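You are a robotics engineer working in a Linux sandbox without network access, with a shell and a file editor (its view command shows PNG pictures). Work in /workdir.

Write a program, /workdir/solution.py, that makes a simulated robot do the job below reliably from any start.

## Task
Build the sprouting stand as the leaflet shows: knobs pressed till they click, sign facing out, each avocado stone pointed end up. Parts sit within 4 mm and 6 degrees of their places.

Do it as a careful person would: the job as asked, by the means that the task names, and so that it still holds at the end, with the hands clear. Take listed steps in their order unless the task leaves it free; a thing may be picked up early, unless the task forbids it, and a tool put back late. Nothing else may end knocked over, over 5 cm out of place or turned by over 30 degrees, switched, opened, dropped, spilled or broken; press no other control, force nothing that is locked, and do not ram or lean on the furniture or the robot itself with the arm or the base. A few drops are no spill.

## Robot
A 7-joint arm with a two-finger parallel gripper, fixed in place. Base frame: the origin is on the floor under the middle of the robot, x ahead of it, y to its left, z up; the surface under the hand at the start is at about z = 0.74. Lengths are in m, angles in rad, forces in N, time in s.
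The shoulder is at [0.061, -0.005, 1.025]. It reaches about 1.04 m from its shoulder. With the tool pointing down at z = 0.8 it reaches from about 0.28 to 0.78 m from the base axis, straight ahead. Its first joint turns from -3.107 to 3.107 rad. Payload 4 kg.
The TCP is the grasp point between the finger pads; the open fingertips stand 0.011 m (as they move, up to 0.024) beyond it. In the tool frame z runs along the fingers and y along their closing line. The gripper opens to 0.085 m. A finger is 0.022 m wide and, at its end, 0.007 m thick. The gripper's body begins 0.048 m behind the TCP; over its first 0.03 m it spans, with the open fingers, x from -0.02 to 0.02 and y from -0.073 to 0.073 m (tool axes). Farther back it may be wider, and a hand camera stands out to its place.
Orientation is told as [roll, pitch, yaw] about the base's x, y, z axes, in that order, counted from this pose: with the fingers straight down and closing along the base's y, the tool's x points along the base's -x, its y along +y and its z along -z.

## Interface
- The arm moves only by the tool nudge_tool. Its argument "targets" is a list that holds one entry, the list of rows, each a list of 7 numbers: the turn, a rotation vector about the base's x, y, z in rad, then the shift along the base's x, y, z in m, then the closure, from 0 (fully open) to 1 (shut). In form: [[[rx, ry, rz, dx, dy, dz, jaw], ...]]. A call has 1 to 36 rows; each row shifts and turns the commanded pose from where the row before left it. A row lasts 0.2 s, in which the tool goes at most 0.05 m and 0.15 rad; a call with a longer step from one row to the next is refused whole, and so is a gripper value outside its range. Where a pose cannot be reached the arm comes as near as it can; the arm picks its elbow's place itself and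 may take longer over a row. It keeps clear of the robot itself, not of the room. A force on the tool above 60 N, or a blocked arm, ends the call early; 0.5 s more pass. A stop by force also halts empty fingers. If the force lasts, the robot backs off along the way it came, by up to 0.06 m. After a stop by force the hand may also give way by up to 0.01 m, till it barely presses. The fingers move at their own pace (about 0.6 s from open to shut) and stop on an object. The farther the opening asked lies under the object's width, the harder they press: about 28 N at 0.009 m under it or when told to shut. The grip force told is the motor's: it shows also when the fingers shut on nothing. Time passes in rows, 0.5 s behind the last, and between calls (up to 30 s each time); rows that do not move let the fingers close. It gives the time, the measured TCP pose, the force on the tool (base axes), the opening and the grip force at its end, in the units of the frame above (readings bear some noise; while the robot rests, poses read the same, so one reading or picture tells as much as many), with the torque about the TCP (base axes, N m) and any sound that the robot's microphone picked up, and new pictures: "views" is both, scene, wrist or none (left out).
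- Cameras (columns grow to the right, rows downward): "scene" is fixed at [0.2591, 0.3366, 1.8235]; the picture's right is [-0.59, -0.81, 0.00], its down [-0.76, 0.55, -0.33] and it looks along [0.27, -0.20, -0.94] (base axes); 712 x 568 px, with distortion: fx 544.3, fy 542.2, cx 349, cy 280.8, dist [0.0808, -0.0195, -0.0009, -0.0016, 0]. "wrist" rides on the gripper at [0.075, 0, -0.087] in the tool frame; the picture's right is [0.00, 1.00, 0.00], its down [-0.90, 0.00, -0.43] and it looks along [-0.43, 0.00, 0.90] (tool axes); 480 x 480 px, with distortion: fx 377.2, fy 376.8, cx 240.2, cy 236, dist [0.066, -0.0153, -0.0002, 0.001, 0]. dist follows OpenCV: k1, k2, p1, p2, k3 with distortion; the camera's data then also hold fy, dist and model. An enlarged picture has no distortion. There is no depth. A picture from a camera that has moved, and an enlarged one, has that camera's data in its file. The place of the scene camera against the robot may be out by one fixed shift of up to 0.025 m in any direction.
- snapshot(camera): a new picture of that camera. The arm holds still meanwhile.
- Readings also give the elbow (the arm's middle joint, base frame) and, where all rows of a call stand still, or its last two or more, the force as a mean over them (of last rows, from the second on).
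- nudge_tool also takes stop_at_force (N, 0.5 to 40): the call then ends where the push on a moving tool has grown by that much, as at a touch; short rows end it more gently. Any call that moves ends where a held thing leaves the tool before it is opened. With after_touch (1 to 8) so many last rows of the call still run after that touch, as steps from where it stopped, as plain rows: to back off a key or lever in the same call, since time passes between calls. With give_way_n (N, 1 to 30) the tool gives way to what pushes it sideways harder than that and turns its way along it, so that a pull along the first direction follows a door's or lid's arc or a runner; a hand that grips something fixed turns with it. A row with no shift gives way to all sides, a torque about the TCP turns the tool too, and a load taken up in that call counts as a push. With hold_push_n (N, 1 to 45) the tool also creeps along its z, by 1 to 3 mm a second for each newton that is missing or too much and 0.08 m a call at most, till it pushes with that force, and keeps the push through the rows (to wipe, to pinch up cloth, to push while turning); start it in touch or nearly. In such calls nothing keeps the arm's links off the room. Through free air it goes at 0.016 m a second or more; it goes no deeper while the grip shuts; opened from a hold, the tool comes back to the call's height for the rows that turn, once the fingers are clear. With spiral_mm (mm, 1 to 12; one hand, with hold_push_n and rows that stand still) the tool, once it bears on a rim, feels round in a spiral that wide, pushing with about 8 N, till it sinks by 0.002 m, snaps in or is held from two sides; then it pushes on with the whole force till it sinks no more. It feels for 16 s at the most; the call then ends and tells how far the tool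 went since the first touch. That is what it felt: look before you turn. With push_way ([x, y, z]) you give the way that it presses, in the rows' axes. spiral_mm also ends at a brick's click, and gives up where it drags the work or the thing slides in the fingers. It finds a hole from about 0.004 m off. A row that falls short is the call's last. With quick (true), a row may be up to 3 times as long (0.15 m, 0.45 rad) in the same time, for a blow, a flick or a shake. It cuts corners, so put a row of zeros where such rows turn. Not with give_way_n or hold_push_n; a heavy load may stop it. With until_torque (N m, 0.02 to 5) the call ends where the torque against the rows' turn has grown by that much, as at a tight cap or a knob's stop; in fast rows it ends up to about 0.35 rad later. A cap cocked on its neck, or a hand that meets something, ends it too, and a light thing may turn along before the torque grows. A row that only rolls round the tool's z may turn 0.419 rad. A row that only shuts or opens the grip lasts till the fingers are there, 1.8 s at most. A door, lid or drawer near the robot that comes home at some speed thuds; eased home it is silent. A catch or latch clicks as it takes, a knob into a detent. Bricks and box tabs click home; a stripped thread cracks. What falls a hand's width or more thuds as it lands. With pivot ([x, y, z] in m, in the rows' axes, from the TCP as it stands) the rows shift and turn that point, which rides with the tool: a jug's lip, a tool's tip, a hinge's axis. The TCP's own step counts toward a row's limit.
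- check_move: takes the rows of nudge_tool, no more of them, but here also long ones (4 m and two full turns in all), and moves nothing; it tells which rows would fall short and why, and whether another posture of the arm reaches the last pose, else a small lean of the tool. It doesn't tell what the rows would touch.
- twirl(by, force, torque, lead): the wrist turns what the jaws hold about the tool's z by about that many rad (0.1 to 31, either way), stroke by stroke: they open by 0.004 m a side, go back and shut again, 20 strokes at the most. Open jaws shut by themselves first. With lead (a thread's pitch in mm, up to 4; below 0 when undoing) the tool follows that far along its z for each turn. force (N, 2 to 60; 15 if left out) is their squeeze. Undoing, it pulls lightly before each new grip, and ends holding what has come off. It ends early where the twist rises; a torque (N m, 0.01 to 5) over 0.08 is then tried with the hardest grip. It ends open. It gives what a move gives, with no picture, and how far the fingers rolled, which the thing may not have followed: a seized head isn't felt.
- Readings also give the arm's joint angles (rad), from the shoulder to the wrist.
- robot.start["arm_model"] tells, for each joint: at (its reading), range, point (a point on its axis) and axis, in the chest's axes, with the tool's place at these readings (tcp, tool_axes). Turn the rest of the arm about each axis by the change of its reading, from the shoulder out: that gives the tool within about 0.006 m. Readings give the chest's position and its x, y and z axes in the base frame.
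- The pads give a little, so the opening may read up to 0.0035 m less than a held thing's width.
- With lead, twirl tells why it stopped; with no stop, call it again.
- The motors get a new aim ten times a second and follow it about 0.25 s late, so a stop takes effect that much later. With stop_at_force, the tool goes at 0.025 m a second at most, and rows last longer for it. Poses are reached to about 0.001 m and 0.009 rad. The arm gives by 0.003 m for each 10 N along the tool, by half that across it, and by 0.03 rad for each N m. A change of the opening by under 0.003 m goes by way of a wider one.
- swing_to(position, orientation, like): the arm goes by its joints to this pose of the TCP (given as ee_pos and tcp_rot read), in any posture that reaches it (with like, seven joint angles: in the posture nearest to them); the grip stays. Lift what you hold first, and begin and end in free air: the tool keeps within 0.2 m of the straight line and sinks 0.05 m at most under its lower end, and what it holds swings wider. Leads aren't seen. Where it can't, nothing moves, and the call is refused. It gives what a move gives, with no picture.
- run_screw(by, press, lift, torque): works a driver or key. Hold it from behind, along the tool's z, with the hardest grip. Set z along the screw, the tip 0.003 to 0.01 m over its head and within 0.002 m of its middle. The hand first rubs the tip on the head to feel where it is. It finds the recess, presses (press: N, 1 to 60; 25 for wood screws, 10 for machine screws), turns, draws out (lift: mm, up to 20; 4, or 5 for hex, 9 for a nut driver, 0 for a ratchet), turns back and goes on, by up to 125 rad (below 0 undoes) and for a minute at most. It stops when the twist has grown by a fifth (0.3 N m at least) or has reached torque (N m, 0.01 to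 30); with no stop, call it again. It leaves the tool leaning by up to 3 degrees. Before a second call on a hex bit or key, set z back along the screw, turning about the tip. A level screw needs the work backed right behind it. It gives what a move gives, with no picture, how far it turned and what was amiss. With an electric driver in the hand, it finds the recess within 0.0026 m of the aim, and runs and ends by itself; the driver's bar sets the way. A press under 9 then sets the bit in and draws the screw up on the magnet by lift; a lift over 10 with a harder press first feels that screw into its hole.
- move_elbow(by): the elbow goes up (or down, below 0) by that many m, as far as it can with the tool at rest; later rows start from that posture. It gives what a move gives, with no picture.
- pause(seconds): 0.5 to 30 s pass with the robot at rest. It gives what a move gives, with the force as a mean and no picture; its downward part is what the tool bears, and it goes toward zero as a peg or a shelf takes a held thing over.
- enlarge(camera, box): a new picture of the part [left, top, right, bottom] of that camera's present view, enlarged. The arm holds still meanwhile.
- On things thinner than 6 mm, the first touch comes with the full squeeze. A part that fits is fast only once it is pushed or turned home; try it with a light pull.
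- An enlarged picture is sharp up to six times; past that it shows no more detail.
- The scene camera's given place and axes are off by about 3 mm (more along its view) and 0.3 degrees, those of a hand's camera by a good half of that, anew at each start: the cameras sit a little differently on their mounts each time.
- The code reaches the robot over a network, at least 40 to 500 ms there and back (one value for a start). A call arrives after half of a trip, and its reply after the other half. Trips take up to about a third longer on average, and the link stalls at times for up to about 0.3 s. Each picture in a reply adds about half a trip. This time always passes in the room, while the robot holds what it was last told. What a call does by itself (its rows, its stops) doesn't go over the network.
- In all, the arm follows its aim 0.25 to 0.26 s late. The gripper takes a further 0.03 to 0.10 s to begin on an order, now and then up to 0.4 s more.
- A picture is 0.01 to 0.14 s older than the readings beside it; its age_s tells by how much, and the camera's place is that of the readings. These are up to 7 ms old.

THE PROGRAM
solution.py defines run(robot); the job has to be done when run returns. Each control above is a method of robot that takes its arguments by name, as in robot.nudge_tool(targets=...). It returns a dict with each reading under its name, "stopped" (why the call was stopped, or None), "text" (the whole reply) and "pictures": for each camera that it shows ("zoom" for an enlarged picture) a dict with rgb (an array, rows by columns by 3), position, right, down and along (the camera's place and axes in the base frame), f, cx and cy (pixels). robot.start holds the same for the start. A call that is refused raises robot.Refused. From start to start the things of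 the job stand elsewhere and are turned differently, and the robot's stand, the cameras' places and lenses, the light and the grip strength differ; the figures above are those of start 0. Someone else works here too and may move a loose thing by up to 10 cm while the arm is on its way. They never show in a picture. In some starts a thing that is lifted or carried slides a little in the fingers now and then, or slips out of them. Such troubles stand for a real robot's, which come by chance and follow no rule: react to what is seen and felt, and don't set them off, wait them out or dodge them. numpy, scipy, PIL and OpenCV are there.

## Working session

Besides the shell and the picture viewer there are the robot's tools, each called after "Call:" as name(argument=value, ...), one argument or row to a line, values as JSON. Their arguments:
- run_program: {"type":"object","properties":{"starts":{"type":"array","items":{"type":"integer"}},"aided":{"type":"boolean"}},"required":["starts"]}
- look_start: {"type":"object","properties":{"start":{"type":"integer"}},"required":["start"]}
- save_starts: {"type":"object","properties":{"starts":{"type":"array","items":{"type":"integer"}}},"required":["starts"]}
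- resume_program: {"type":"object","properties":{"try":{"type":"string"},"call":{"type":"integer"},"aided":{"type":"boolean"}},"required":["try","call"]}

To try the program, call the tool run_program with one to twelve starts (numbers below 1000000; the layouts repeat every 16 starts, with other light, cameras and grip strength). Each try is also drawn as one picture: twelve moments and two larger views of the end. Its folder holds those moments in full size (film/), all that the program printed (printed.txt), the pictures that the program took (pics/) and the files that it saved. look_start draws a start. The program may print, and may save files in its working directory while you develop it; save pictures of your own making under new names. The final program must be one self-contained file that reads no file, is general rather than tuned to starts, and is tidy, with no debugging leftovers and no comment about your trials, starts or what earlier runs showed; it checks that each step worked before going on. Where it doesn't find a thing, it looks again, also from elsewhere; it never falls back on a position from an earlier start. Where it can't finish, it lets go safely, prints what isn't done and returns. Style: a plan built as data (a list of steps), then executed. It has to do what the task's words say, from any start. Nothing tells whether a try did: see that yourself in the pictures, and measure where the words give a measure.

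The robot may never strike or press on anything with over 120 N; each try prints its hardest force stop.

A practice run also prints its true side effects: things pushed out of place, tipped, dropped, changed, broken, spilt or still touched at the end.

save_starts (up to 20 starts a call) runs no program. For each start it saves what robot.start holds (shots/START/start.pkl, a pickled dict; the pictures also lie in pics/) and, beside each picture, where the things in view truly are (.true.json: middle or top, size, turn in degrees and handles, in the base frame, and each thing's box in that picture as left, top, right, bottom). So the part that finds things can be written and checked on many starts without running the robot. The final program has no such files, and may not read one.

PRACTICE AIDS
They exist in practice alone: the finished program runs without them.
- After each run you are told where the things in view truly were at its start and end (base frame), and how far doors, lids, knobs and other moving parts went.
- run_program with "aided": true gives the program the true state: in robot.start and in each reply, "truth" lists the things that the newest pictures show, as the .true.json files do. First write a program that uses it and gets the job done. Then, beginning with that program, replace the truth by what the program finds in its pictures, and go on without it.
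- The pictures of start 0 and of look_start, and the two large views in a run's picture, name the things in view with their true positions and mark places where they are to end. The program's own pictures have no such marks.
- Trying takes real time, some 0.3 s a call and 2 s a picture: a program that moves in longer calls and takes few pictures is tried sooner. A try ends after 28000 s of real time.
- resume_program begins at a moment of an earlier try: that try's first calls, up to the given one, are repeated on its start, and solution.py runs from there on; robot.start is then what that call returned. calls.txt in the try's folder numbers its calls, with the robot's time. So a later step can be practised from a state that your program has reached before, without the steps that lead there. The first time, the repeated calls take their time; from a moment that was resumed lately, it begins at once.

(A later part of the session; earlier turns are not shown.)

```bash
cd /workdir; cat src/a_base.py src/b_arm.py src/c_shapes.py
```

```text
"""Builds the sprouting stand of the leaflet: end boards, sign, deck, knobs, beakers, collars, stones.

Poses are 4 x 4 matrices in the robot's base frame, lengths in m. A part's own frame has its origin in
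the middle of its underside and z pointing up as the part sits in the finished stand.
"""
from dataclasses import dataclass, replace
from functools import cached_property, lru_cache, reduce
from itertools import product

import cv2
import numpy as np
from scipy import ndimage
from scipy.linalg import block_diag
from scipy.spatial import KDTree
from scipy.spatial.transform import Rotation

MM = 0.001
DEG = np.pi / 180
UP = np.array([0.0, 0.0, 1.0])
FINGERS_DOWN = np.diag([-1.0, 1.0, -1.0])


class Trouble(Exception):
    """A step did not go as it should."""


class Dropped(Trouble):
    """The held part has left the fingers."""


# ---------------------------------------------------------------- poses

def turn(vector):
    return cv2.Rodrigues(np.asarray(vector, float))[0]


def turn_of(matrix):
    return Rotation.from_matrix(matrix[:3, :3]).as_rotvec()


def about_z(angle):
    return turn([0, 0, angle])


def about_y(angle):
    return turn([0, angle, 0])


def pose(position=(0, 0, 0), rotation=None):
    result = np.eye(4)
    result[:3, 3] = position
    if rotation is not None:
        result[:3, :3] = rotation
    return result


def inverse(frame):
    return pose(-frame[:3, :3].T @ frame[:3, 3], frame[:3, :3].T)


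def apply(frame, points):
    return np.asarray(points) @ frame[:3, :3].T + frame[:3, 3]


def shifted(frame, shift):
    return pose(frame[:3, 3] + shift, frame[:3, :3])


def raised(frame, height):
    return shifted(frame, UP * height)


def unit(vectors):
    vectors = np.asarray(vectors, float)
    return vectors / np.maximum(np.linalg.norm(vectors, axis=-1, keepdims=True), 1e-12)


def length(vector):
    return float(np.linalg.norm(vector))


def wrap(angle):
    return (angle + np.pi) % (2 * np.pi) - np.pi


def heading(frame):
    return np.arctan2(frame[1, 0], frame[0, 0])


def angle_between(a, b):
    return float(np.arccos(np.clip(unit(a) @ unit(b), -1, 1)))


def aligning(a, b):
    """The smallest rotation that takes direction a to direction b."""
    axis = np.cross(a, b)
    if length(axis) < 1e-9:
        return np.eye(3) if np.dot(a, b) > 0 else turn(np.pi * unit(np.cross(a, [0.6, 0.8, 0.1])))
    return turn(unit(axis) * angle_between(a, b))


def tool_axes(yaw, lean=0.0):
    """Fingers down, leaning about their closing line (above 0: camera on the upper side)."""
    return about_z(yaw) @ about_y(lean) @ FINGERS_DOWN


# ---------------------------------------------------------------- arm

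FULL_OPENING = 0.0852
PAD_HALF_WIDTH = 0.011
OUT_OF_REACH = "out of reach"


def fingertip(opening):
    """How far the fingertips stand beyond the TCP at this opening."""
    return 0.011 + 0.93 * (np.sqrt(0.0572 ** 2 - (opening / 2 - 0.005) ** 2) - 0.0431)


class Arm:
    """Motion, readings and the elbow-up kinematics that the planning relies on."""

    def __init__(self, robot):
        self.robot = robot
        model = robot.start["arm_model"]
        joints = np.array(model["point"])
        self.shoulder = joints[1] + robot.start["chest position"]
        self.upper_arm = length(joints[3] - joints[1])
        self.forearm = length(joints[5] - joints[3])
        self.hand_length = length(np.array(model["tcp"]) - joints[5])
        self.jaw = 0.0
        self.holding = None  # the opening at which the fingers took hold of something
        self.clicks = 0
        self.read(robot.start)
        self.aim = self.tool.copy()

    def read(self, reply):
        self.reply = reply
        self.tool = pose(reply["ee_pos"], Rotation.from_euler("xyz", reply["tcp_rot"]).as_matrix() @ FINGERS_DOWN)
        self.opening = reply["grip_width"]
        self.clicks += any(sound in str(reply.get("heard")) for sound in ("snap", "click"))
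        return reply

    def wrist(self, tools):
        return tools[..., :3, 3] - self.hand_length * tools[..., :3, 2]

    def posture(self, tools):
        """The seven joint angles for a pose, or an array of poses, with the elbow straight up; NaN out of reach."""
        reach = self.wrist(tools) - self.shoulder
        a, b, d = self.upper_arm, self.forearm, np.linalg.norm(reach, axis=-1)
        bend = (d * d - a * a - b * b) / (2 * a * b)
        q1, q4 = np.arctan2(reach[..., 1], reach[..., 0]), np.arccos(np.where(np.abs(bend) < 1, bend, np.nan))
        q2 = np.arccos(reach[..., 2] / d) - np.arctan2(b * np.sin(q4), a + b * np.cos(q4))
        c1, s1, c, s = np.cos(q1), np.sin(q1), np.cos(q2 + q4), np.sin(q2 + q4)
        forearm = np.array([[c1 * c, s1 * c, -s], [-s1, c1, 0 * s], [c1 * s, s1 * s, c]])
        m = np.einsum("ij...,...jk->ik...", forearm, tools[..., :3, :3])
        return np.array([q1, q2, 0 * q1, q4, -np.arctan2(m[1, 2], m[0, 2]),
                         np.arccos(np.clip(m[2, 2], -1, 1)), np.arctan2(m[2, 1], m[2, 0])])

    def strain(self, tools):
        """0 for an easy pose, growing toward the joints' ends and the straight wrist, infinite beyond."""
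        q = self.posture(tools)
        room = np.array([(q[3] - 0.25) / 0.3, (2.47 - q[3]) / 0.25, (q[5] - 0.2) / 0.4, (1.99 - q[5]) / 0.2,
                         (1.9 - abs(q[4])) / 0.8, (2.85 - abs(q[6])) / 0.8])
        return np.where((room >= 0).all(axis=0), np.sum(np.clip(1 - room, 0, 1) ** 2, axis=0), np.inf)

    def within_reach(self, tool):
        """This pose, drawn toward the robot if the arm is too short for it."""
        reach = self.wrist(tool) - self.shoulder
        most = np.sqrt(max((self.upper_arm + self.forearm - 0.005) ** 2 - reach[2] ** 2, 0))
        return shifted(tool, -unit(reach * [1, 1, 0]) * max(length(reach[:2]) - most, 0))

    def rows_through(self, poses, step):
        rows, last = [], self.aim
        for goal in poses:
            shift, spin = goal[:3, 3] - last[:3, 3], turn_of(goal[:3, :3] @ last[:3, :3].T)
            count = max(1, int(np.ceil(max(length(shift) / step, length(spin) / min(0.14, 4 * step)))))
            rows += [[*(spin / count).tolist(), *(shift / count).tolist(), self.jaw]] * count
            last = goal
        return rows

    def rest_rows(self, count):
        return [[0.0] * 6 + [self.jaw]] * count

    def send(self, rows, **options):
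        """One call; returns why it ended early, or None."""
        reply = self.read(self.robot.nudge_tool(targets=[rows], **options))
        stopped = reply["stopped"] or (OUT_OF_REACH if OUT_OF_REACH in reply["text"] else None)
        if stopped:
            self.aim = self.tool.copy()
        if self.holding and self.opening < max(self.holding - 7 * MM, self.holding / 2):
            self.holding = None
            raise Dropped("the part left the fingers")
        return stopped

    def move(self, *poses, step=0.04, rest=0, **options):
        """Straight moves through the poses; returns why they ended early, or None."""
        rows = self.rows_through(poses, step) + self.rest_rows(rest)
        self.aim = poses[-1].copy()
        for first in range(0, len(rows), 36):
            stopped = self.send(rows[first:first + 36], **options)
            if stopped:
                return stopped
        return None

    def go(self, *poses, **options):
        stopped = self.move(*poses, **options)
        if stopped:
            raise Trouble(f"a move ended early ({stopped})")

    def glide(self, *poses, step=0.048):
        """Goes through free air, as nearly through the poses as the arm can, and keeps the elbow up."""
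        for stretch in np.array_split(poses, 1 + len(poses) // 16):
            stopped = self.move(*stretch, step=step, rest=2)
            if stopped not in (None, OUT_OF_REACH):
                raise Trouble(f"a move ended early ({stopped})")
            q1, q2 = self.posture(self.tool)[:2]
            elbow = self.shoulder + self.upper_arm * np.r_[np.cos(q1) * np.sin(q2), np.sin(q1) * np.sin(q2), np.cos(q2)]
            if length(elbow - self.reply["elbow"]) > 0.1:
                self.read(self.robot.move_elbow(by=0.3))

    def trim(self, goal, tolerance=0.5 * MM):
        """Works off the landing error that the readings show."""
        for _ in range(4):
            miss, twist = goal[:3, 3] - self.tool[:3, 3], turn_of(goal[:3, :3] @ self.tool[:3, :3].T)
            if length(miss * [1, 1, 0.5]) < tolerance and length(twist) < 0.007:
                break
            self.send([[*(twist * (length(twist) > 0.007)).tolist(), *(0.8 * miss).tolist(), self.jaw]]
                      + self.rest_rows(2))
        self.aim = goal.copy()

    def set_opening(self, opening, rest=1):
        self.jaw = float(np.clip(1 - opening / FULL_OPENING, 0, 1))
        return self.send(self.rest_rows(1 + rest))

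    def swing(self, goal):
        """Goes to the goal by the joints, into the elbow-up posture; returns whether the arm found a way."""
        angles = Rotation.from_matrix(goal[:3, :3] @ FINGERS_DOWN).as_euler("xyz")
        try:
            self.read(self.robot.swing_to(position=goal[:3, 3].tolist(), orientation=angles.tolist(),
                                          like=self.posture(goal).tolist()))
        except self.robot.Refused:
            return False
        self.aim = self.tool.copy()
        return True

    def route(self, start, end):
        """The sweep from start to end, held more upright on the way if the wrist would else be too straight or bent."""
        def risk(path):
            q = self.posture(np.array(path))
            return np.sum((q[5] < 0.5) | (q[5] > 1.99) | (abs(q[4]) > 1.5))

        return min((self.sweep(start, end, upright) for upright in (0, 0.5, 1)), key=risk)

    def sweep(self, start, end, upright=0.0):
        """Poses from start to end: the wrist goes round the shoulder, and the last joint stays in its range."""
        ends = [self.wrist(tool) - self.shoulder for tool in (start, end)]
        radii = [np.hypot(w[0], w[1]) for w in ends]
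        bearings = [np.arctan2(w[1], w[0]) for w in ends]
        leans = [turn_of(aligning(-UP, tool[:3, 2])) for tool in (start, end)]
        yaws = [b + wrap(heading(turn(-lean) @ tool[:3, :3]) - b)
                for b, lean, tool in zip(bearings, leans, (start, end))]
        leans = [about_z(-yaw) @ lean for yaw, lean in zip(yaws, leans)]
        count = 1 + int(max(length(end[:3, 3] - start[:3, 3]) / 0.035, abs(yaws[1] - yaws[0]) / 0.12,
                            length(leans[1] - leans[0]) / 0.1))
        poses = []
        for share in np.arange(1, count + 1) / count:
            def mix(pair):
                return pair[0] + share * (pair[1] - pair[0])
            lean = mix(leans) * (1 - upright * min(1, 4 * share, 4 - 4 * share))
            axes = about_z(mix(yaws)) @ turn(lean) @ np.diag([1.0, -1.0, -1.0])
            wrist = self.shoulder + [mix(radii) * np.cos(mix(bearings)), mix(radii) * np.sin(mix(bearings)), 0]
            position = wrist + self.hand_length * axes[:, 2]
            position[2] = mix([start[2, 3], end[2, 3]])
            poses.append(pose(position, axes))
        return poses



# ---------------------------------------------------------------- shapes

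class Block:
    """A box, given in mm by its middle (x, y), its size (x, y) and the heights of its underside and top."""

    def __init__(self, at, size, heights):
        self.middle = np.array([*at, np.mean(heights)]) * MM
        self.half = np.array([*size, heights[1] - heights[0]]) * MM / 2

    def distance(self, points):
        return (np.abs(points - self.middle) - self.half).max(axis=-1)

    def corners(self):
        return self.middle + self.half * np.array(list(product((-1, 1), repeat=3)))

    def edges(self, eye, spacing):
        points, tangents = [], []
        for axis, along in enumerate(np.eye(3)):
            count = int(round(2 * self.half[axis] / spacing))
            steps = np.outer((np.arange(count) + 0.5) / max(count, 1), along) * 2 * self.half[axis]
            for corner in self.corners():
                if corner[axis] < self.middle[axis]:
                    points.append(corner + steps)
                    tangents.append(np.tile(along, (count, 1)))
        return np.vstack(points), np.vstack(tangents)


class Lathe:
    """A convex turned body, given in mm by its (radius, height) outline from the bottom up."""

    def __init__(self, outline, at=(0, 0), creases=None):
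        self.outline = np.array(outline, float) * MM
        self.at = np.array([*at, 0.0]) * MM
        self.creases = self.outline if creases is None else self.outline[list(creases)]
        sides = np.diff(self.outline, axis=0)
        self.normals = np.vstack([[0, -1], unit(sides[:, ::-1] * [1, -1]), [0, 1]])
        self.offsets = np.sum(self.normals * np.vstack([self.outline[:1], self.outline]), axis=1)
        self.arc = np.r_[0, np.cumsum(np.linalg.norm(sides, axis=1))]

    def distance(self, points):
        radius, height = np.hypot(points[..., 0] - self.at[0], points[..., 1] - self.at[1]), points[..., 2]
        return reduce(np.maximum, (radius * r + height * z - offset for (r, z), offset in zip(self.normals, self.offsets)))

    def corners(self):
        return np.vstack([self.ring(r, z, np.arange(12) * np.pi / 6) for r, z in self.outline])

    def ring(self, radius, height, angles):
        return self.at + np.stack([radius * np.cos(angles), radius * np.sin(angles), height + 0 * angles], axis=-1)

    def edges(self, eye, spacing):
        """The creases, and the silhouette as it is seen from the eye."""
        points, tangents = [], []
        for radius, height in self.creases:
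            angles = np.linspace(0, 2 * np.pi, max(6, int(2 * np.pi * radius / spacing)), endpoint=False)
            points.append(self.ring(radius, height, angles))
            tangents.append(np.stack([-np.sin(angles), np.cos(angles), 0 * angles], axis=-1))
        eye = eye - self.at
        arc = np.arange(0.05 * MM, self.arc[-1], 0.1 * MM)
        radius, height = (np.interp(arc, self.arc, values) for values in self.outline.T)
        slope = np.unwrap(np.arctan2(self.normals[1:-1, 1], self.normals[1:-1, 0]))
        slope = np.interp(arc, (self.arc[1:] + self.arc[:-1]) / 2, slope)
        facing = (radius - np.tan(slope) * (eye[2] - height)) / max(np.hypot(eye[0], eye[1]), 1e-6)
        on = np.abs(facing) < 1
        for side in (-1, 1) if on.sum() > 2 else ():
            angles = np.arctan2(eye[1], eye[0]) + side * np.arccos(facing[on])
            curve = self.ring(radius[on], height[on], angles)
            normal = np.stack([np.cos(angles), np.sin(angles), np.tan(slope[on])], axis=-1)
            sight = unit(curve - self.at - eye)
            way = np.r_[0, np.cumsum(np.linalg.norm(np.cross(np.diff(curve, axis=0), sight[1:]), axis=1))]
            picks = np.unique(np.searchsorted(way, np.arange(min(spacing, way[-1]) / 2, way[-1], spacing)))
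            points.append(curve[picks])
            tangents.append(unit(np.cross(normal[picks], sight[picks])))
        return np.vstack(points or [np.zeros((0, 3))]), np.vstack(tangents or [np.zeros((0, 3))])


class Shape:
    """Bodies less hollows."""

    def __init__(self, bodies, hollows=(), clear=False):
        self.bodies, self.hollows, self.clear = bodies, hollows, clear
        self.hull = np.vstack([body.corners() for body in bodies])
        low, high = self.hull.min(axis=0), self.hull.max(axis=0)
        self.middle, self.size = (low + high) / 2, high - low
        self.radius = np.linalg.norm(self.hull - self.middle, axis=1).max()
        self.round = all(isinstance(body, Lathe) for body in bodies)
        step = min(np.prod(self.size) ** (1 / 3) / 14, 3 * MM)
        axes = [np.linspace(a + 0.2 * MM, b - 0.2 * MM, max(3, int((b - a) / step))) for a, b in zip(low, high)]
        grid = np.stack(np.meshgrid(*axes), axis=-1).reshape(-1, 3)
        depth = self.distance(grid)
        order = np.random.default_rng(0).permutation(len(grid))
        self.inside = grid[order][depth[order] < -min(2.5 * MM, self.size.min() / 5)][:60]
        self.skin = grid[order][(depth[order] < 0) & (depth[order] > -0.7 * step)][:900]

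    def distance(self, points):
        result = reduce(np.minimum, (body.distance(points) for body in self.bodies))
        return reduce(np.maximum, (0.02 * MM - hollow.distance(points) for hollow in self.hollows), result)

    def hides(self, points, eye):
        """Which of the points have this shape on their line of sight (all in the shape's own frame)."""
        sight = unit(eye - points) + 1e-9
        ends = (self.middle + np.array([[[-0.5]], [[0.5]]]) * self.size - points) / sight
        enter, leave = np.maximum(ends.min(axis=0).max(axis=1), 0), ends.max(axis=0).min(axis=1)
        hidden = (leave > enter) & (not self.clear)
        steps = enter[hidden, None] + (leave - enter)[hidden, None] * np.linspace(0.14, 0.98, 12) ** 2
        rays = points[hidden, None] + sight[hidden, None] * steps[..., None]
        hidden[hidden] = (self.distance(rays) < -0.04 * MM).any(axis=1)
        return hidden

    def edges(self, eye, spacing):
        """Points and tangents of the edges that the eye sees (all in the shape's own frame)."""
        pieces = [solid.edges(eye, spacing) for solid in (*self.bodies, *self.hollows)]
        points, tangents = (np.vstack(arrays) for arrays in zip(*pieces))
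        seen = ~self.hides(points, eye) & (self.distance(points) < 0.1 * MM)
        return points[seen], tangents[seen]


SHAPES = {
    "base": Shape([Block((0, 0), (284, 112), (0, 30))],
                  [Block((x, 8), (14, 60), (12, 30)) for x in (-120, 120)] + [Block((0, -41.4), (85, 8), (12, 30))]),
    "board": Shape([Block((0, 0), (9.8, 55.8), (0, 70)), Lathe([(3.9, 70), (3.9, 87.3), (2.6, 90)], creases=[0, 2])]),
    "sign": Shape([Block((0, 0), (80, 4), (0, 58))]),
    "deck": Shape([Block((0, 0), (272, 58), (0, 8))],
                  [Lathe([(4.8, 0), (4.8, 8)], (x, 0)) for x in (-120, 120)]
                  + [Lathe([(23.1, 0), (23.1, 8)], (x, 0)) for x in (-72, 0, 72)]),
    "knob": Shape([Lathe([(8.9, 0), (10.85, 3), (10.85, 15), (8, 20.4)], creases=[0, 3])],
                  [Lathe([(5.8, 0), (4.5, 3)], creases=[0])]),
    "beaker": Shape([Lathe([(20.5, 0), (21.8, 3), (21.8, 92)], creases=[1, 2]),
                     Lathe([(19.55, 91.9), (19.55, 92)], creases=[1])], clear=True),
    "beaker's foot": Shape([Lathe([(20.5, 0), (21.8, 3)]), Lathe([(19.55, 5.6), (19.55, 5.8)], creases=[1])], clear=True),
    "collar": Shape([Lathe([(18.8, 0), (18.8, 8.2)]), Lathe([(26.4, 8.2), (27, 20)])],
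                    [Lathe([(12.45, 0), (12.45, 8)], creases=[0]), Lathe([(12.45, 8), (23.4, 20)])]),
    "stone": Shape([Lathe([(5, 0), (8.6, 1.2), (12.9, 4), (16.2, 8), (18.3, 13), (19, 18), (18.5, 23), (16.9, 28),
                           (14.5, 33), (11.1, 38), (7, 42), (3.3, 44.8), (0.8, 46)], creases=[])]),
    "rack": Shape([Block((0, 0), (143, 110), (0, 17))],
                  [Block((x, 0), (14, 60), (5, 17)) for x in (1.7, 51.7)] + [Block((-50.1, 0), (8, 85), (5, 17))]),
}


HAND_BLOCKS = [Block((0, 0), (40, 90), (-92, -48)), Block((0, 0), (76, 76), (-200, -92)),
               Block((0, 0), (90, 90), (-350, -200)), Block((80, 0), (34, 34), (-117, -80)),
               Block((55, 0), (47, 90), (-170, -131)), Block((-46, 0), (22, 34), (-120, -75))]


def finger_blocks(opening):
    """The fingers as boxes in the tool frame, the two pads first."""
    half, tip = opening / 2 / MM, fingertip(opening) / MM
    sizes = [(half + 3.5, (22, 7), (tip - 38, tip)), (half + 10.3, (16, 6.5), (tip - 38, tip - 5)),
             (half + 12, (28, 24), (tip - 46, tip - 36)), (half + 16, (28, 32), (tip - 55, tip - 43))]
    for share in (0.17, 0.5, 0.83):
        height = tip - 48 - share * (27 + tip)
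        sizes += [(half + 26 + share * (36 - half), (28, 16), (height - 8, height + 8)),
                  (half + 10 + share * (5 - half), (38, 14), (height - 11, height + 4))]
    return [Block((0, side * y), size, heights) for y, size, heights in sizes for side in (-1, 1)]
```

Call:
run_program(
  starts=[62,63,64,65],
  aided=true,
)

```text
start 62: the program ran to its end; ended at 911 s after 414 calls; force stops 0; side effects: none; picture: runs/023_start62/film.png
truly, at the start (base frame, m): slotted oak base middle [0.55, 0.225, 0.755], turned -90.0 degrees; end board middle [0.554, 0.568, 0.79], turned -3.0 degrees; end board middle [0.604, 0.565, 0.79], turned -3.0 degrees; chalk sign middle [0.502, 0.571, 0.774], turned -93.0 degrees; holed deck middle [0.682, 0.226, 0.758], turned -92.0 degrees; clear beaker middle [0.775, -0.091, 0.786], turned -104.0 degrees; sprouting collar middle [0.397, 0.219, 0.75], turned -79.0 degrees; avocado stone middle [0.423, 0.408, 0.763], turned -17.0 degrees; clear beaker middle [0.409, 0.07, 0.786], turned 137.0 degrees; sprouting collar middle [0.729, 0.025, 0.75], turned -57.0 degrees; avocado stone middle [0.57, 0.426, 0.767], turned -101.0 degrees; clear beaker middle [0.394, -0.03, 0.786], turned -113.0 degrees; sprouting collar middle [0.584, -0.036, 0.75], turned 15.0 degrees; avocado stone middle [0.682, 0.517, 0.763], turned 133.0 degrees; wooden knob middle [0.405, 0.336, 0.75], turned -126.0 degrees; wooden knob middle [0.691, -0.135, 0.75], turned -93.0 degrees
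truly, at the end (base frame, m): slotted oak base middle [0.55, 0.225, 0.755], turned -90.0 degrees; end board middle [0.558, 0.345, 0.797], turned 90.0 degrees; end board middle [0.558, 0.106, 0.797], turned 90.0 degrees; chalk sign middle [0.51, 0.226, 0.781], turned -90.0 degrees; holed deck middle [0.558, 0.225, 0.826], turned -90.0 degrees; clear beaker middle [0.557, 0.154, 0.816], turned -164.0 degrees; sprouting collar middle [0.558, 0.154, 0.864], turned -4.0 degrees; avocado stone middle [0.557, 0.226, 0.881], turned 133.0 degrees; clear beaker middle [0.557, 0.226, 0.816], turned 1.0 degrees; sprouting collar middle [0.557, 0.226, 0.864], turned 147.0 degrees; avocado stone middle [0.558, 0.298, 0.881], turned 49.0 degrees; clear beaker middle [0.558, 0.297, 0.816], turned 128.0 degrees; sprouting collar middle [0.558, 0.298, 0.864], turned -135.0 degrees; avocado stone middle [0.558, 0.154, 0.881], turned 13.0 degrees; wooden knob middle [0.558, 0.345, 0.841], turned 53.0 degrees; wooden knob middle [0.558, 0.106, 0.841], turned -48.0 degrees
The stand is built.

start 63: the program ran to its end; ended at 1317 s after 522 calls; force stops 0; side effects: none; picture: runs/023_start63/film.png
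truly, at the start (base frame, m): slotted oak base middle [0.571, 0.227, 0.755], turned -89.0 degrees; end board middle [0.53, 0.542, 0.79], turned 5.0 degrees; end board middle [0.58, 0.546, 0.79], turned 5.0 degrees; chalk sign middle [0.478, 0.538, 0.774], turned -85.0 degrees; holed deck middle [0.685, 0.225, 0.758], turned -90.0 degrees; clear beaker middle [0.324, -0.036, 0.786], turned 89.0 degrees; sprouting collar middle [0.519, -0.032, 0.75], turned 109.0 degrees; avocado stone middle [0.41, 0.375, 0.763], turned 153.0 degrees; clear beaker middle [0.656, 0.018, 0.786], turned 145.0 degrees; sprouting collar middle [0.408, 0.209, 0.75], turned -174.0 degrees; avocado stone middle [0.637, 0.422, 0.767], turned -82.0 degrees; clear beaker middle [0.669, -0.061, 0.786], turned 179.0 degrees; sprouting collar middle [0.738, -0.074, 0.75], turned -79.0 degrees; avocado stone middle [0.778, 0.561, 0.763], turned -179.0 degrees; wooden knob middle [0.459, 0.082, 0.75], turned -152.0 degrees; wooden knob middle [0.482, 0.166, 0.75], turned 72.0 degrees
truly, at the end (base frame, m): slotted oak base middle [0.571, 0.227, 0.755], turned -89.0 degrees; end board middle [0.577, 0.347, 0.797], turned 91.0 degrees; end board middle [0.582, 0.107, 0.797], turned 91.0 degrees; chalk sign middle [0.531, 0.225, 0.781], turned -89.0 degrees; holed deck middle [0.579, 0.227, 0.826], turned 91.0 degrees; clear beaker middle [0.581, 0.156, 0.816], turned 136.0 degrees; sprouting collar middle [0.578, 0.299, 0.864], turned -10.0 degrees; avocado stone middle [0.579, 0.228, 0.881], turned 171.0 degrees; clear beaker middle [0.578, 0.227, 0.816], turned -93.0 degrees; sprouting collar middle [0.581, 0.156, 0.864], turned -83.0 degrees; avocado stone middle [0.578, 0.299, 0.881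], turned -158.0 degrees; clear beaker middle [0.577, 0.299, 0.816], turned -130.0 degrees; sprouting collar middle [0.579, 0.228, 0.864], turned 132.0 degrees; avocado stone middle [0.581, 0.156, 0.881], turned -163.0 degrees; wooden knob middle [0.582, 0.107, 0.841], turned 118.0 degrees; wooden knob middle [0.577, 0.347, 0.841], turned -47.0 degrees
The stand is built.

start 64: the program ran to its end; ended at 731 s after 393 calls; force stops 0; side effects: none; picture: runs/023_start64/film.png
truly, at the start (base frame, m): slotted oak base middle [0.396, 0.079, 0.755], turned -1.0 degrees; end board middle [0.606, 0.478, 0.79], turned 0.0 degrees; end board middle [0.656, 0.478, 0.79], turned 0.0 degrees; chalk sign middle [0.554, 0.478, 0.774], turned -90.0 degrees; holed deck middle [0.611, 0.192, 0.751], turned -86.0 degrees; clear beaker middle [0.475, -0.039, 0.786], turned -83.0 degrees; sprouting collar middle [0.554, -0.099, 0.75], turned -90.0 degrees; avocado stone middle [0.5, 0.378, 0.767], turned -92.0 degrees; clear beaker middle [0.571, -0.029, 0.786], turned -94.0 degrees; sprouting collar middle [0.651, -0.145, 0.75], turned -63.0 degrees; avocado stone middle [0.566, 0.376, 0.767], turned -92.0 degrees; clear beaker middle [0.7, -0.039, 0.786], turned 88.0 degrees; sprouting collar middle [0.78, -0.144, 0.75], turned 32.0 degrees; avocado stone middle [0.715, 0.371, 0.763], turned -7.0 degrees; wooden knob middle [0.338, -0.044, 0.75], turned -61.0 degrees; wooden knob middle [0.478, 0.268, 0.75], turned -72.0 degrees
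truly, at the end (base frame, m): slotted oak base middle [0.396, 0.079, 0.755], turned -1.0 degrees; end board middle [0.276, 0.089, 0.797], turned 178.0 degrees; end board middle [0.516, 0.085, 0.797], turned 179.0 degrees; chalk sign middle [0.394, 0.039, 0.781], turned -1.0 degrees; holed deck middle [0.396, 0.088, 0.826], turned -1.0 degrees; clear beaker middle [0.324, 0.09, 0.816], turned -10.0 degrees; sprouting collar middle [0.324, 0.089, 0.864], turned -16.0 degrees; avocado stone middle [0.395, 0.088, 0.881], turned -78.0 degrees; clear beaker middle [0.395, 0.088, 0.816], turned -15.0 degrees; sprouting collar middle [0.395, 0.088, 0.864], turned -64.0 degrees; avocado stone middle [0.324, 0.089, 0.881], turned -123.0 degrees; clear beaker middle [0.467, 0.085, 0.816], turned 161.0 degrees; sprouting collar middle [0.468, 0.085, 0.864], turned 30.0 degrees; avocado stone middle [0.468, 0.085, 0.881], turned -98.0 degrees; wooden knob middle [0.516, 0.085, 0.841], turned -93.0 degrees; wooden knob middle [0.276, 0.089, 0.841], turned 32.0 degrees
The stand is built.

start 65: the program ran to its end; ended at 1011 s after 507 calls; force stops 0; side effects: none; picture: runs/023_start65/film.png
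truly, at the start (base frame, m): slotted oak base middle [0.467, 0.156, 0.755], turned -167.0 degrees; end board middle [0.608, 0.428, 0.79], turned -2.0 degrees; end board middle [0.658, 0.426, 0.79], turned -2.0 degrees; chalk sign middle [0.556, 0.429, 0.774], turned -92.0 degrees; holed deck middle [0.735, 0.128, 0.758], turned -89.0 degrees; clear beaker middle [0.384, -0.034, 0.786], turned 111.0 degrees; sprouting collar middle [0.592, -0.139, 0.75], turned -88.0 degrees; avocado stone middle [0.47, 0.306, 0.763], turned -53.0 degrees; clear beaker middle [0.599, -0.031, 0.786], turned -57.0 degrees; sprouting collar middle [0.741, -0.199, 0.75], turned -167.0 degrees; avocado stone middle [0.629, 0.321, 0.767], turned -86.0 degrees; clear beaker middle [0.702, -0.084, 0.786], turned 14.0 degrees; sprouting collar middle [0.884, -0.178, 0.75], turned -32.0 degrees; avocado stone middle [0.747, 0.392, 0.763], turned -84.0 degrees; wooden knob middle [0.508, -0.017, 0.75], turned 116.0 degrees; wooden knob middle [0.451, 0.013, 0.75], turned -98.0 degrees
truly, at the end (base frame, m): slotted oak base middle [0.467, 0.156, 0.755], turned -167.0 degrees; end board middle [0.586, 0.175, 0.797], turned 13.0 degrees; chalk sign middle [0.458, 0.195, 0.781], turned -167.0 degrees; holed deck middle [0.469, 0.147, 0.826], turned -167.0 degrees; clear beaker middle [0.399, 0.131, 0.816], turned -71.0 degrees; sprouting collar middle [0.47, 0.147, 0.864], turned 45.0 degrees; avocado stone middle [0.54, 0.164, 0.881], turned 142.0 degrees; clear beaker middle [0.47, 0.148, 0.816], turned 121.0 degrees; sprouting collar middle [0.54, 0.164, 0.864], turned -79.0 degrees; avocado stone middle [0.399, 0.13, 0.881], turned -61.0 degrees; clear beaker middle [0.54, 0.165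, 0.816], turned -168.0 degrees; sprouting collar middle [0.399, 0.131, 0.864], turned -81.0 degrees; avocado stone middle [0.47, 0.147, 0.881], turned -145.0 degrees; wooden knob middle [0.586, 0.175, 0.841], turned -127.0 degrees; wooden knob middle [0.351, 0.12, 0.841], turned -41.0 degrees; stone rack middle [0.629, 0.322, 0.746], turned -86.0 degrees
The stand is built.
```

```bash
cd /workdir; cat src/d_view.py src/e_fit.py
```

```text
# ---------------------------------------------------------------- pictures

NOMINAL_MOUNT = pose([0.075, 0, -0.0874], about_y(-np.arcsin(0.4313)) @ about_z(np.pi / 2))
FAINT = 0.006
TAN = ((0.07, 0.13, -1.2), (0.28, 0.50, 0.6))
COLOURS = {  # boxes of least and greatest log(red / green), log(green / blue) and log brightness, against the table's
    "table": [((-0.03, -0.03, -0.6), (0.03, 0.035, 0.3))],
    "base": [((0.18, 0.15, -1.2), (0.38, 0.48, 0.35))],
    "board": [TAN, ((0.10, 0.25, -2.2), (0.36, 0.70, -0.4))],
    "rack": [TAN],
    "sign": [((-0.15, -0.15, -5.0), (0.25, 0.45, -0.85)), ((-0.04, -0.04, -1.0), (0.04, 0.05, -0.42))],
    "deck": [((-0.40, 0.15, -1.2), (-0.08, 0.70, 0.6))],
    "knob": [((0.38, -0.10, -2.0), (1.60, 0.26, 0.3))],
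    "beaker": [((-0.04, -0.04, -0.5), (0.04, 0.045, 0.25))],
    "collar": [((0.02, 0.03, -0.35), (0.10, 0.18, 0.8)), ((-0.08, -0.16, 0.14), (0.10, 0.18, 0.8))],
    "stone": [((0.31, 0.26, -1.5), (0.60, 0.60, 0.0))],
}


class Camera:
    """The wrist camera: its place on the tool, and the colour of the table as a reference."""

    def __init__(self):
        self.mount = NOMINAL_MOUNT
        self.grey = None

    def balance(self, views):
        """Takes the commonest hue of these pictures for that of the table."""
        hues = np.vstack([view.logs[view.free][::7, :2] for view in views])
        self.grey = np.median(hues, axis=0)
        for spread in (0.1, 0.05, 0.03, 0.02):
            self.grey = np.median(hues[np.abs(hues - self.grey).max(axis=1) < spread], axis=0)


class View:
    """One wrist picture, free of distortion, with the tool's pose and the pixels that the hand leaves free."""

    def __init__(self, camera, picture, tool, opening):
        self.camera, self.tool = camera, tool.copy()
        self.focal = np.array([picture["f"], picture.get("fy", picture["f"])])
        self.centre = np.array([picture["cx"], picture["cy"]])
        rows, columns = picture["rgb"].shape[:2]
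        lens = np.array([[self.focal[0], 0, self.centre[0]], [0, self.focal[1], self.centre[1]], [0, 0, 1]])
        x, y = cv2.initUndistortRectifyMap(lens, np.array(picture.get("dist", np.zeros(5))), None, lens,
                                           (columns, rows), cv2.CV_32FC1)
        self.rgb = cv2.remap(picture["rgb"].astype(np.float32), x, y, cv2.INTER_CUBIC, borderMode=cv2.BORDER_REPLICATE)
        covered = ((x < 1) | (y < 1) | (x > columns - 2) | (y > rows - 2)).astype(np.uint8)
        covered[[0, -1]] = covered[:, [0, -1]] = 1
        for block in finger_blocks(opening):
            local = apply(inverse(camera.mount), block.corners())
            pixels = local[:, :2] / np.maximum(local[:, 2:], 0.01) * self.focal + self.centre
            cv2.fillConvexPoly(covered, cv2.convexHull(np.round(pixels).astype(np.int32)), 1)
        self.free = ndimage.distance_transform_edt(covered == 0) > 0.01 * self.focal[0]
        self.masks = {}

    @property
    def eye(self):
        return self.tool @ self.camera.mount

    def project(self, points):
        eye = self.eye
        local = (eye[:3, :3].T @ (np.reshape(points, (-1, 3)) - eye[:3, 3]).T)
        pixels = local[:2] / np.maximum(local[2], 1e-3) * self.focal[:, None] + self.centre[:, None]
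        return pixels.T.reshape(*np.shape(points)[:-1], 2)

    def cells(self, pixels):
        """Row and column of these pixels; those outside the picture fall on its rim, which is never free."""
        rows, columns = self.free.shape
        return (np.clip(pixels[..., 1] + 0.5, 0, rows - 1).astype(np.intp),
                np.clip(pixels[..., 0] + 0.5, 0, columns - 1).astype(np.intp))

    def shows(self, points):
        return self.free[self.cells(self.project(points))]

    def pixel_size(self, point):
        return length(point - self.eye[:3, 3]) / self.focal[0]

    def contrast(self, pixels, normals, offsets):
        """The relative change of colour per pixel across edges, at these offsets along their normals."""
        steps = np.r_[offsets[0] - 0.5 * np.arange(4, 0, -1), offsets, offsets[-1] + 0.5 * np.arange(1, 5)]
        profile = 0
        for along in (-1.5, 0, 1.5):
            spots = (pixels + along * normals[:, ::-1] * [1, -1])[:, None] + steps[:, None] * normals[:, None]
            profile = profile + cv2.remap(self.rgb, spots.astype(np.float32), None, cv2.INTER_CUBIC,
                                          borderMode=cv2.BORDER_REPLICATE) / 3
        slope = 2 * ndimage.gaussian_filter1d(profile, 1.3, axis=1, order=1)[:, 4:-4]
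        return np.linalg.norm(slope, axis=2) / (np.linalg.norm(profile, axis=2).mean(axis=1, keepdims=True) + 60)

    @cached_property
    def logs(self):
        red, green, blue = np.log(cv2.GaussianBlur(self.rgb, (0, 0), 1).clip(0) + 6).transpose(2, 0, 1)
        return np.stack([red - green, green - blue, green], axis=-1)

    @cached_property
    def colours(self):
        colours = self.logs - np.r_[self.camera.grey, 0].astype(np.float32)
        table = self.free & (np.abs(colours[..., :2]).max(axis=2) < 0.03)
        colours[..., 2] -= np.median(colours[..., 2][table if table.mean() > 0.03 else self.free])
        return colours

    def coloured(self, kind):
        """The pixels that have this kind's colour."""
        if kind not in self.masks:
            self.masks[kind] = np.any([cv2.inRange(self.colours, *box) for box in COLOURS[kind]], axis=0) & self.free
        return self.masks[kind]

    def changed_since(self, earlier, table):
        """The pixels that are not as in an earlier picture from about the same pose."""
        corners = np.mgrid[-0.1:0.2:0.2, -0.1:0.2:0.2, 0:1].reshape(3, -1).T + [*self.eye[:2, 3], table]
        warp = cv2.getPerspectiveTransform(*(np.float32(view.project(corners)) for view in (earlier, self)))
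        old = cv2.warpPerspective(earlier.logs, warp, self.free.shape[::-1], borderMode=cv2.BORDER_REPLICATE)
        new, near = self.logs - np.median((self.logs - old)[self.free], axis=0), np.ones((3, 3))
        changed = np.maximum(new - cv2.dilate(old, near), cv2.erode(old, near) - new).max(axis=2) > 0.03
        return ndimage.binary_dilation(ndimage.binary_opening(changed & self.free, near), near, 3) & self.free

    @cached_property
    def edge_maps(self):
        """For eight directions of the normal, how clearly an edge lies within two pixels, above the clutter."""
        smooth = cv2.GaussianBlur(self.rgb, (0, 0), 0.8)
        across, down = (cv2.Sobel(smooth, -1, *order) / 8 for order in ((1, 0), (0, 1)))
        level = np.linalg.norm(cv2.GaussianBlur(self.rgb, (0, 0), 2), axis=2) + 60
        maps = []
        for angle in np.arange(8) * np.pi / 8:
            c, s = np.cos(angle), np.sin(angle)
            line = cv2.line(np.zeros((7, 7), np.float32), (round(3 - 3 * s), round(3 + 3 * c)),
                            (round(3 + 3 * s), round(3 - 3 * c)), 1)
            normal, tangent = (np.linalg.norm(cv2.filter2D(np.float32(a) * across + np.float32(b) * down, -1,
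                                                           line / line.sum()), axis=2) for a, b in ((c, s), (-s, c)))
            contrast = np.maximum(normal - 1.5 * tangent, 0) / level
            near = cv2.dilate(contrast ** 2 / (contrast ** 2 + FAINT ** 2), np.ones((3, 3)))
            near = cv2.GaussianBlur(near, (0, 0), 1)
            maps.append((near - 0.8 * cv2.blur(near, (25, 25))) * self.free)
        return np.stack(maps).astype(np.float16)


# ---------------------------------------------------------------- fitting shapes to pictures

@dataclass(eq=False)
class Part:
    kind: str
    place: np.ndarray
    step: "Step" = None

    @property
    def shape(self):
        return SHAPES[self.kind]

    @property
    def middle(self):
        return apply(self.place, self.shape.middle)

    @property
    def hull(self):
        return apply(self.place, self.shape.hull)

    @property
    def top(self):
        return self.hull[:, 2].max()

    @property
    def axis(self):
        return self.place[:3, 2]

    def distance(self, points):
        return self.shape.distance(apply(inverse(self.place), points))

    def moved(self, change):
        """This part shifted by change[:3] and turned about its middle by change[3:]."""
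        rotation = turn(change[3:]) @ self.place[:3, :3]
        return Part(self.kind, pose(self.middle + change[:3] - rotation @ self.shape.middle, rotation))


def freedom(shifts, turns, axes=np.eye(3)):
    """The motions that a fit may make, one standard deviation each: mm along and degrees about these axes."""
    return block_diag(axes * np.multiply(shifts, MM), axes * np.multiply(turns, DEG))


ON_TABLE = freedom((6, 6, 0), (0, 0, 5))
UPRIGHT = freedom((6, 6, 3), (0, 0, 5))
LOOSE = freedom((6, 6, 6), (8, 8, 8))


def in_sight(points, eye, others):
    """Which of the points none of the parts hides from the eye."""
    seen = np.ones(len(points), bool)
    for other in others:
        if seen.any():
            into = inverse(other.place)
            seen[seen] = ~other.shape.hides(apply(into, points[seen]), apply(into, eye[:3, 3]))
    return seen


def unhidden(points, view, others):
    """Which of the points the view shows, past the hand and past the other parts."""
    seen = view.shows(points)
    seen[seen] = in_sight(points[seen], view.eye, others)
    return seen


def outline(part, view, others=(), spacing=4):
    """The part's edges that the view shows: points in the room, and the edges' normals in the picture."""
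    spacing = min(spacing * view.pixel_size(part.middle), max(part.shape.radius / 5, 2 * MM))
    points, tangents = part.shape.edges(apply(inverse(part.place), view.eye[:3, 3]), spacing)
    points, tangents = apply(part.place, points), tangents @ part.place[:3, :3].T
    way = (view.project(points + spacing * tangents) - view.project(points))
    seen = np.linalg.norm(way, axis=1) > 0.3 * spacing / view.pixel_size(part.middle)
    seen[seen] = unhidden(points[seen], view, others)
    return points[seen], unit(way[seen])[:, ::-1] * [1, -1]


def outlines(group, view, others):
    """The outline of a group of parts."""
    return map(np.concatenate, zip(*(outline(part, view, [p for p in (*group, *others) if p is not part]) for part in group)))


def edges_across(view, points, normals, reach):
    """All edges within reach along each point's normal: offsets in pixels, contrasts, and strengths (0 to 1)."""
    offsets = np.arange(-np.ceil(2 * reach), np.ceil(2 * reach) + 1) / 2
    contrast = view.contrast(view.project(points), normals, offsets)
    before, here, after = contrast[:, :-2], contrast[:, 1:-1], contrast[:, 2:]
    between = np.clip(0.25 * (before - after) / np.minimum(before - 2 * here + after, -1e-9), -0.25, 0.25)
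    return offsets[1:-1] + between, here, (here > before) * (here >= after) * here ** 2 / (here ** 2 + FAINT ** 2)


def nearest_edges(view, points, normals, reach):
    """For each point, the offset and the strength of the likeliest edge."""
    offsets, contrasts, strengths = edges_across(view, points, normals, reach)
    best = np.arange(len(points)), (strengths * contrasts ** 0.25 * np.exp(-(offsets / reach) ** 2)).argmax(axis=1)
    return offsets[best], strengths[best]


def edge_terms(group, view, others, reach):
    """Misses in pixels, their weights, and how they change with the group's pose and with the camera's."""
    points, normals = outlines(group, view, others)
    if len(points) < 3:
        return np.zeros(0), np.zeros(0), np.zeros((0, 12))
    misses, weights = nearest_edges(view, points, normals, reach)
    eye = view.eye
    local = (points - eye[:3, 3]) @ eye[:3, :3]
    slope = normals * view.focal / local[:, 2:]
    slope = np.c_[slope, -np.sum(slope * local[:, :2], axis=1) / local[:, 2]]
    pull = slope @ eye[:3, :3].T
    return misses, weights, np.c_[pull, np.cross(points - group[0].middle, pull), -slope, -np.cross(local, slope)]


def settle(misses, weights, slopes, so_far, scale):
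    """The robust least-squares step, for unknowns that each have a prior of one standard deviation."""
    step = np.zeros(len(so_far))
    for spread in scale * np.array([4, 2, 1.4, 1, 1]):
        weighted = slopes.T * weights / (1 + ((misses - slopes @ step) / spread) ** 2) ** 2
        step = np.linalg.solve(weighted @ slopes + np.eye(len(step)), weighted @ misses - so_far)
    return step


def carried(riders, before, after):
    """The parts that ride on one that goes from before to after."""
    return [Part(rider.kind, after.place @ inverse(before.place) @ rider.place) for rider in riders]


def fit(part, views, motions, others=(), reaches=(5, 3, 2, 1.5), riders=()):
    """The part moved so that its edges, and those of the parts that ride on it, lie on those of the pictures."""
    so_far, fitted = np.zeros(motions.shape[1]), part
    for reach in reaches if views else ():
        group = [fitted, *carried(riders, part, fitted)]
        misses, weights, slopes = map(np.concatenate, zip(*(edge_terms(group, v, others, reach) for v in views)))
        so_far += settle(misses, weights, slopes[:, :6] @ motions, so_far, 0.25 + 0.3 * reach)
        fitted = part.moved(motions @ so_far)
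    return fitted


def support(part, views, others=(), unseen=0.0, riders=()):
    """The share of the part's edges that the pictures show, less chance hits; unseen if they hardly show its place."""
    total, count = 0.0, 0
    for view in views:
        points, normals = outlines([part, *riders], view, others)
        if len(points):
            offsets, _, strengths = edges_across(view, points, normals, 7)
            pixels = view.project(points)
            shares = 1 / KDTree(pixels).query_ball_point(pixels, 2, return_length=True)  # edges in line count once
            hits = [(strengths * np.exp(-((offsets - shift) / 1.2) ** 2)).max(axis=1) @ shares for shift in (0, -4.5, 4.5)]
            total, count = total + hits[0] - 0.4 * (hits[1] + hits[2]), count + shares.sum()
    return total / (count + 4) if count >= 15 else unseen


def calibrate(camera, base, views):
    """Fits the camera's place on the tool and the base together, allowing for noisy readings; returns the base."""
    views = [view for view in views if len(outline(base, view)[0]) > 100]
    shared = block_diag(freedom((6, 6, 1), (0, 0, 3)), freedom((2, 2, 2), (0.25, 0.25, 0.25)))
    noise = freedom((0.15, 0.15, 0.15), (0.04, 0.04, 0.04))
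    so_far, fitted, mount = np.zeros(12 + 6 * len(views)), base, camera.mount
    for reach in (10, 8, 6, 4, 3, 2, 2, 2):
        misses, weights, slopes = zip(*(edge_terms([fitted], view, (), reach) for view in views))
        own = block_diag(*(slope[:, 6:] @ noise for slope in slopes))
        so_far += settle(np.concatenate(misses) - own @ so_far[12:], np.concatenate(weights),
                         np.c_[np.vstack(slopes) @ shared, own], so_far, 0.25 + 0.3 * reach)
        change = shared @ so_far[:12]
        fitted, camera.mount = base.moved(change[:6]), mount @ pose(change[6:9], turn(change[9:]))
    return fitted
```

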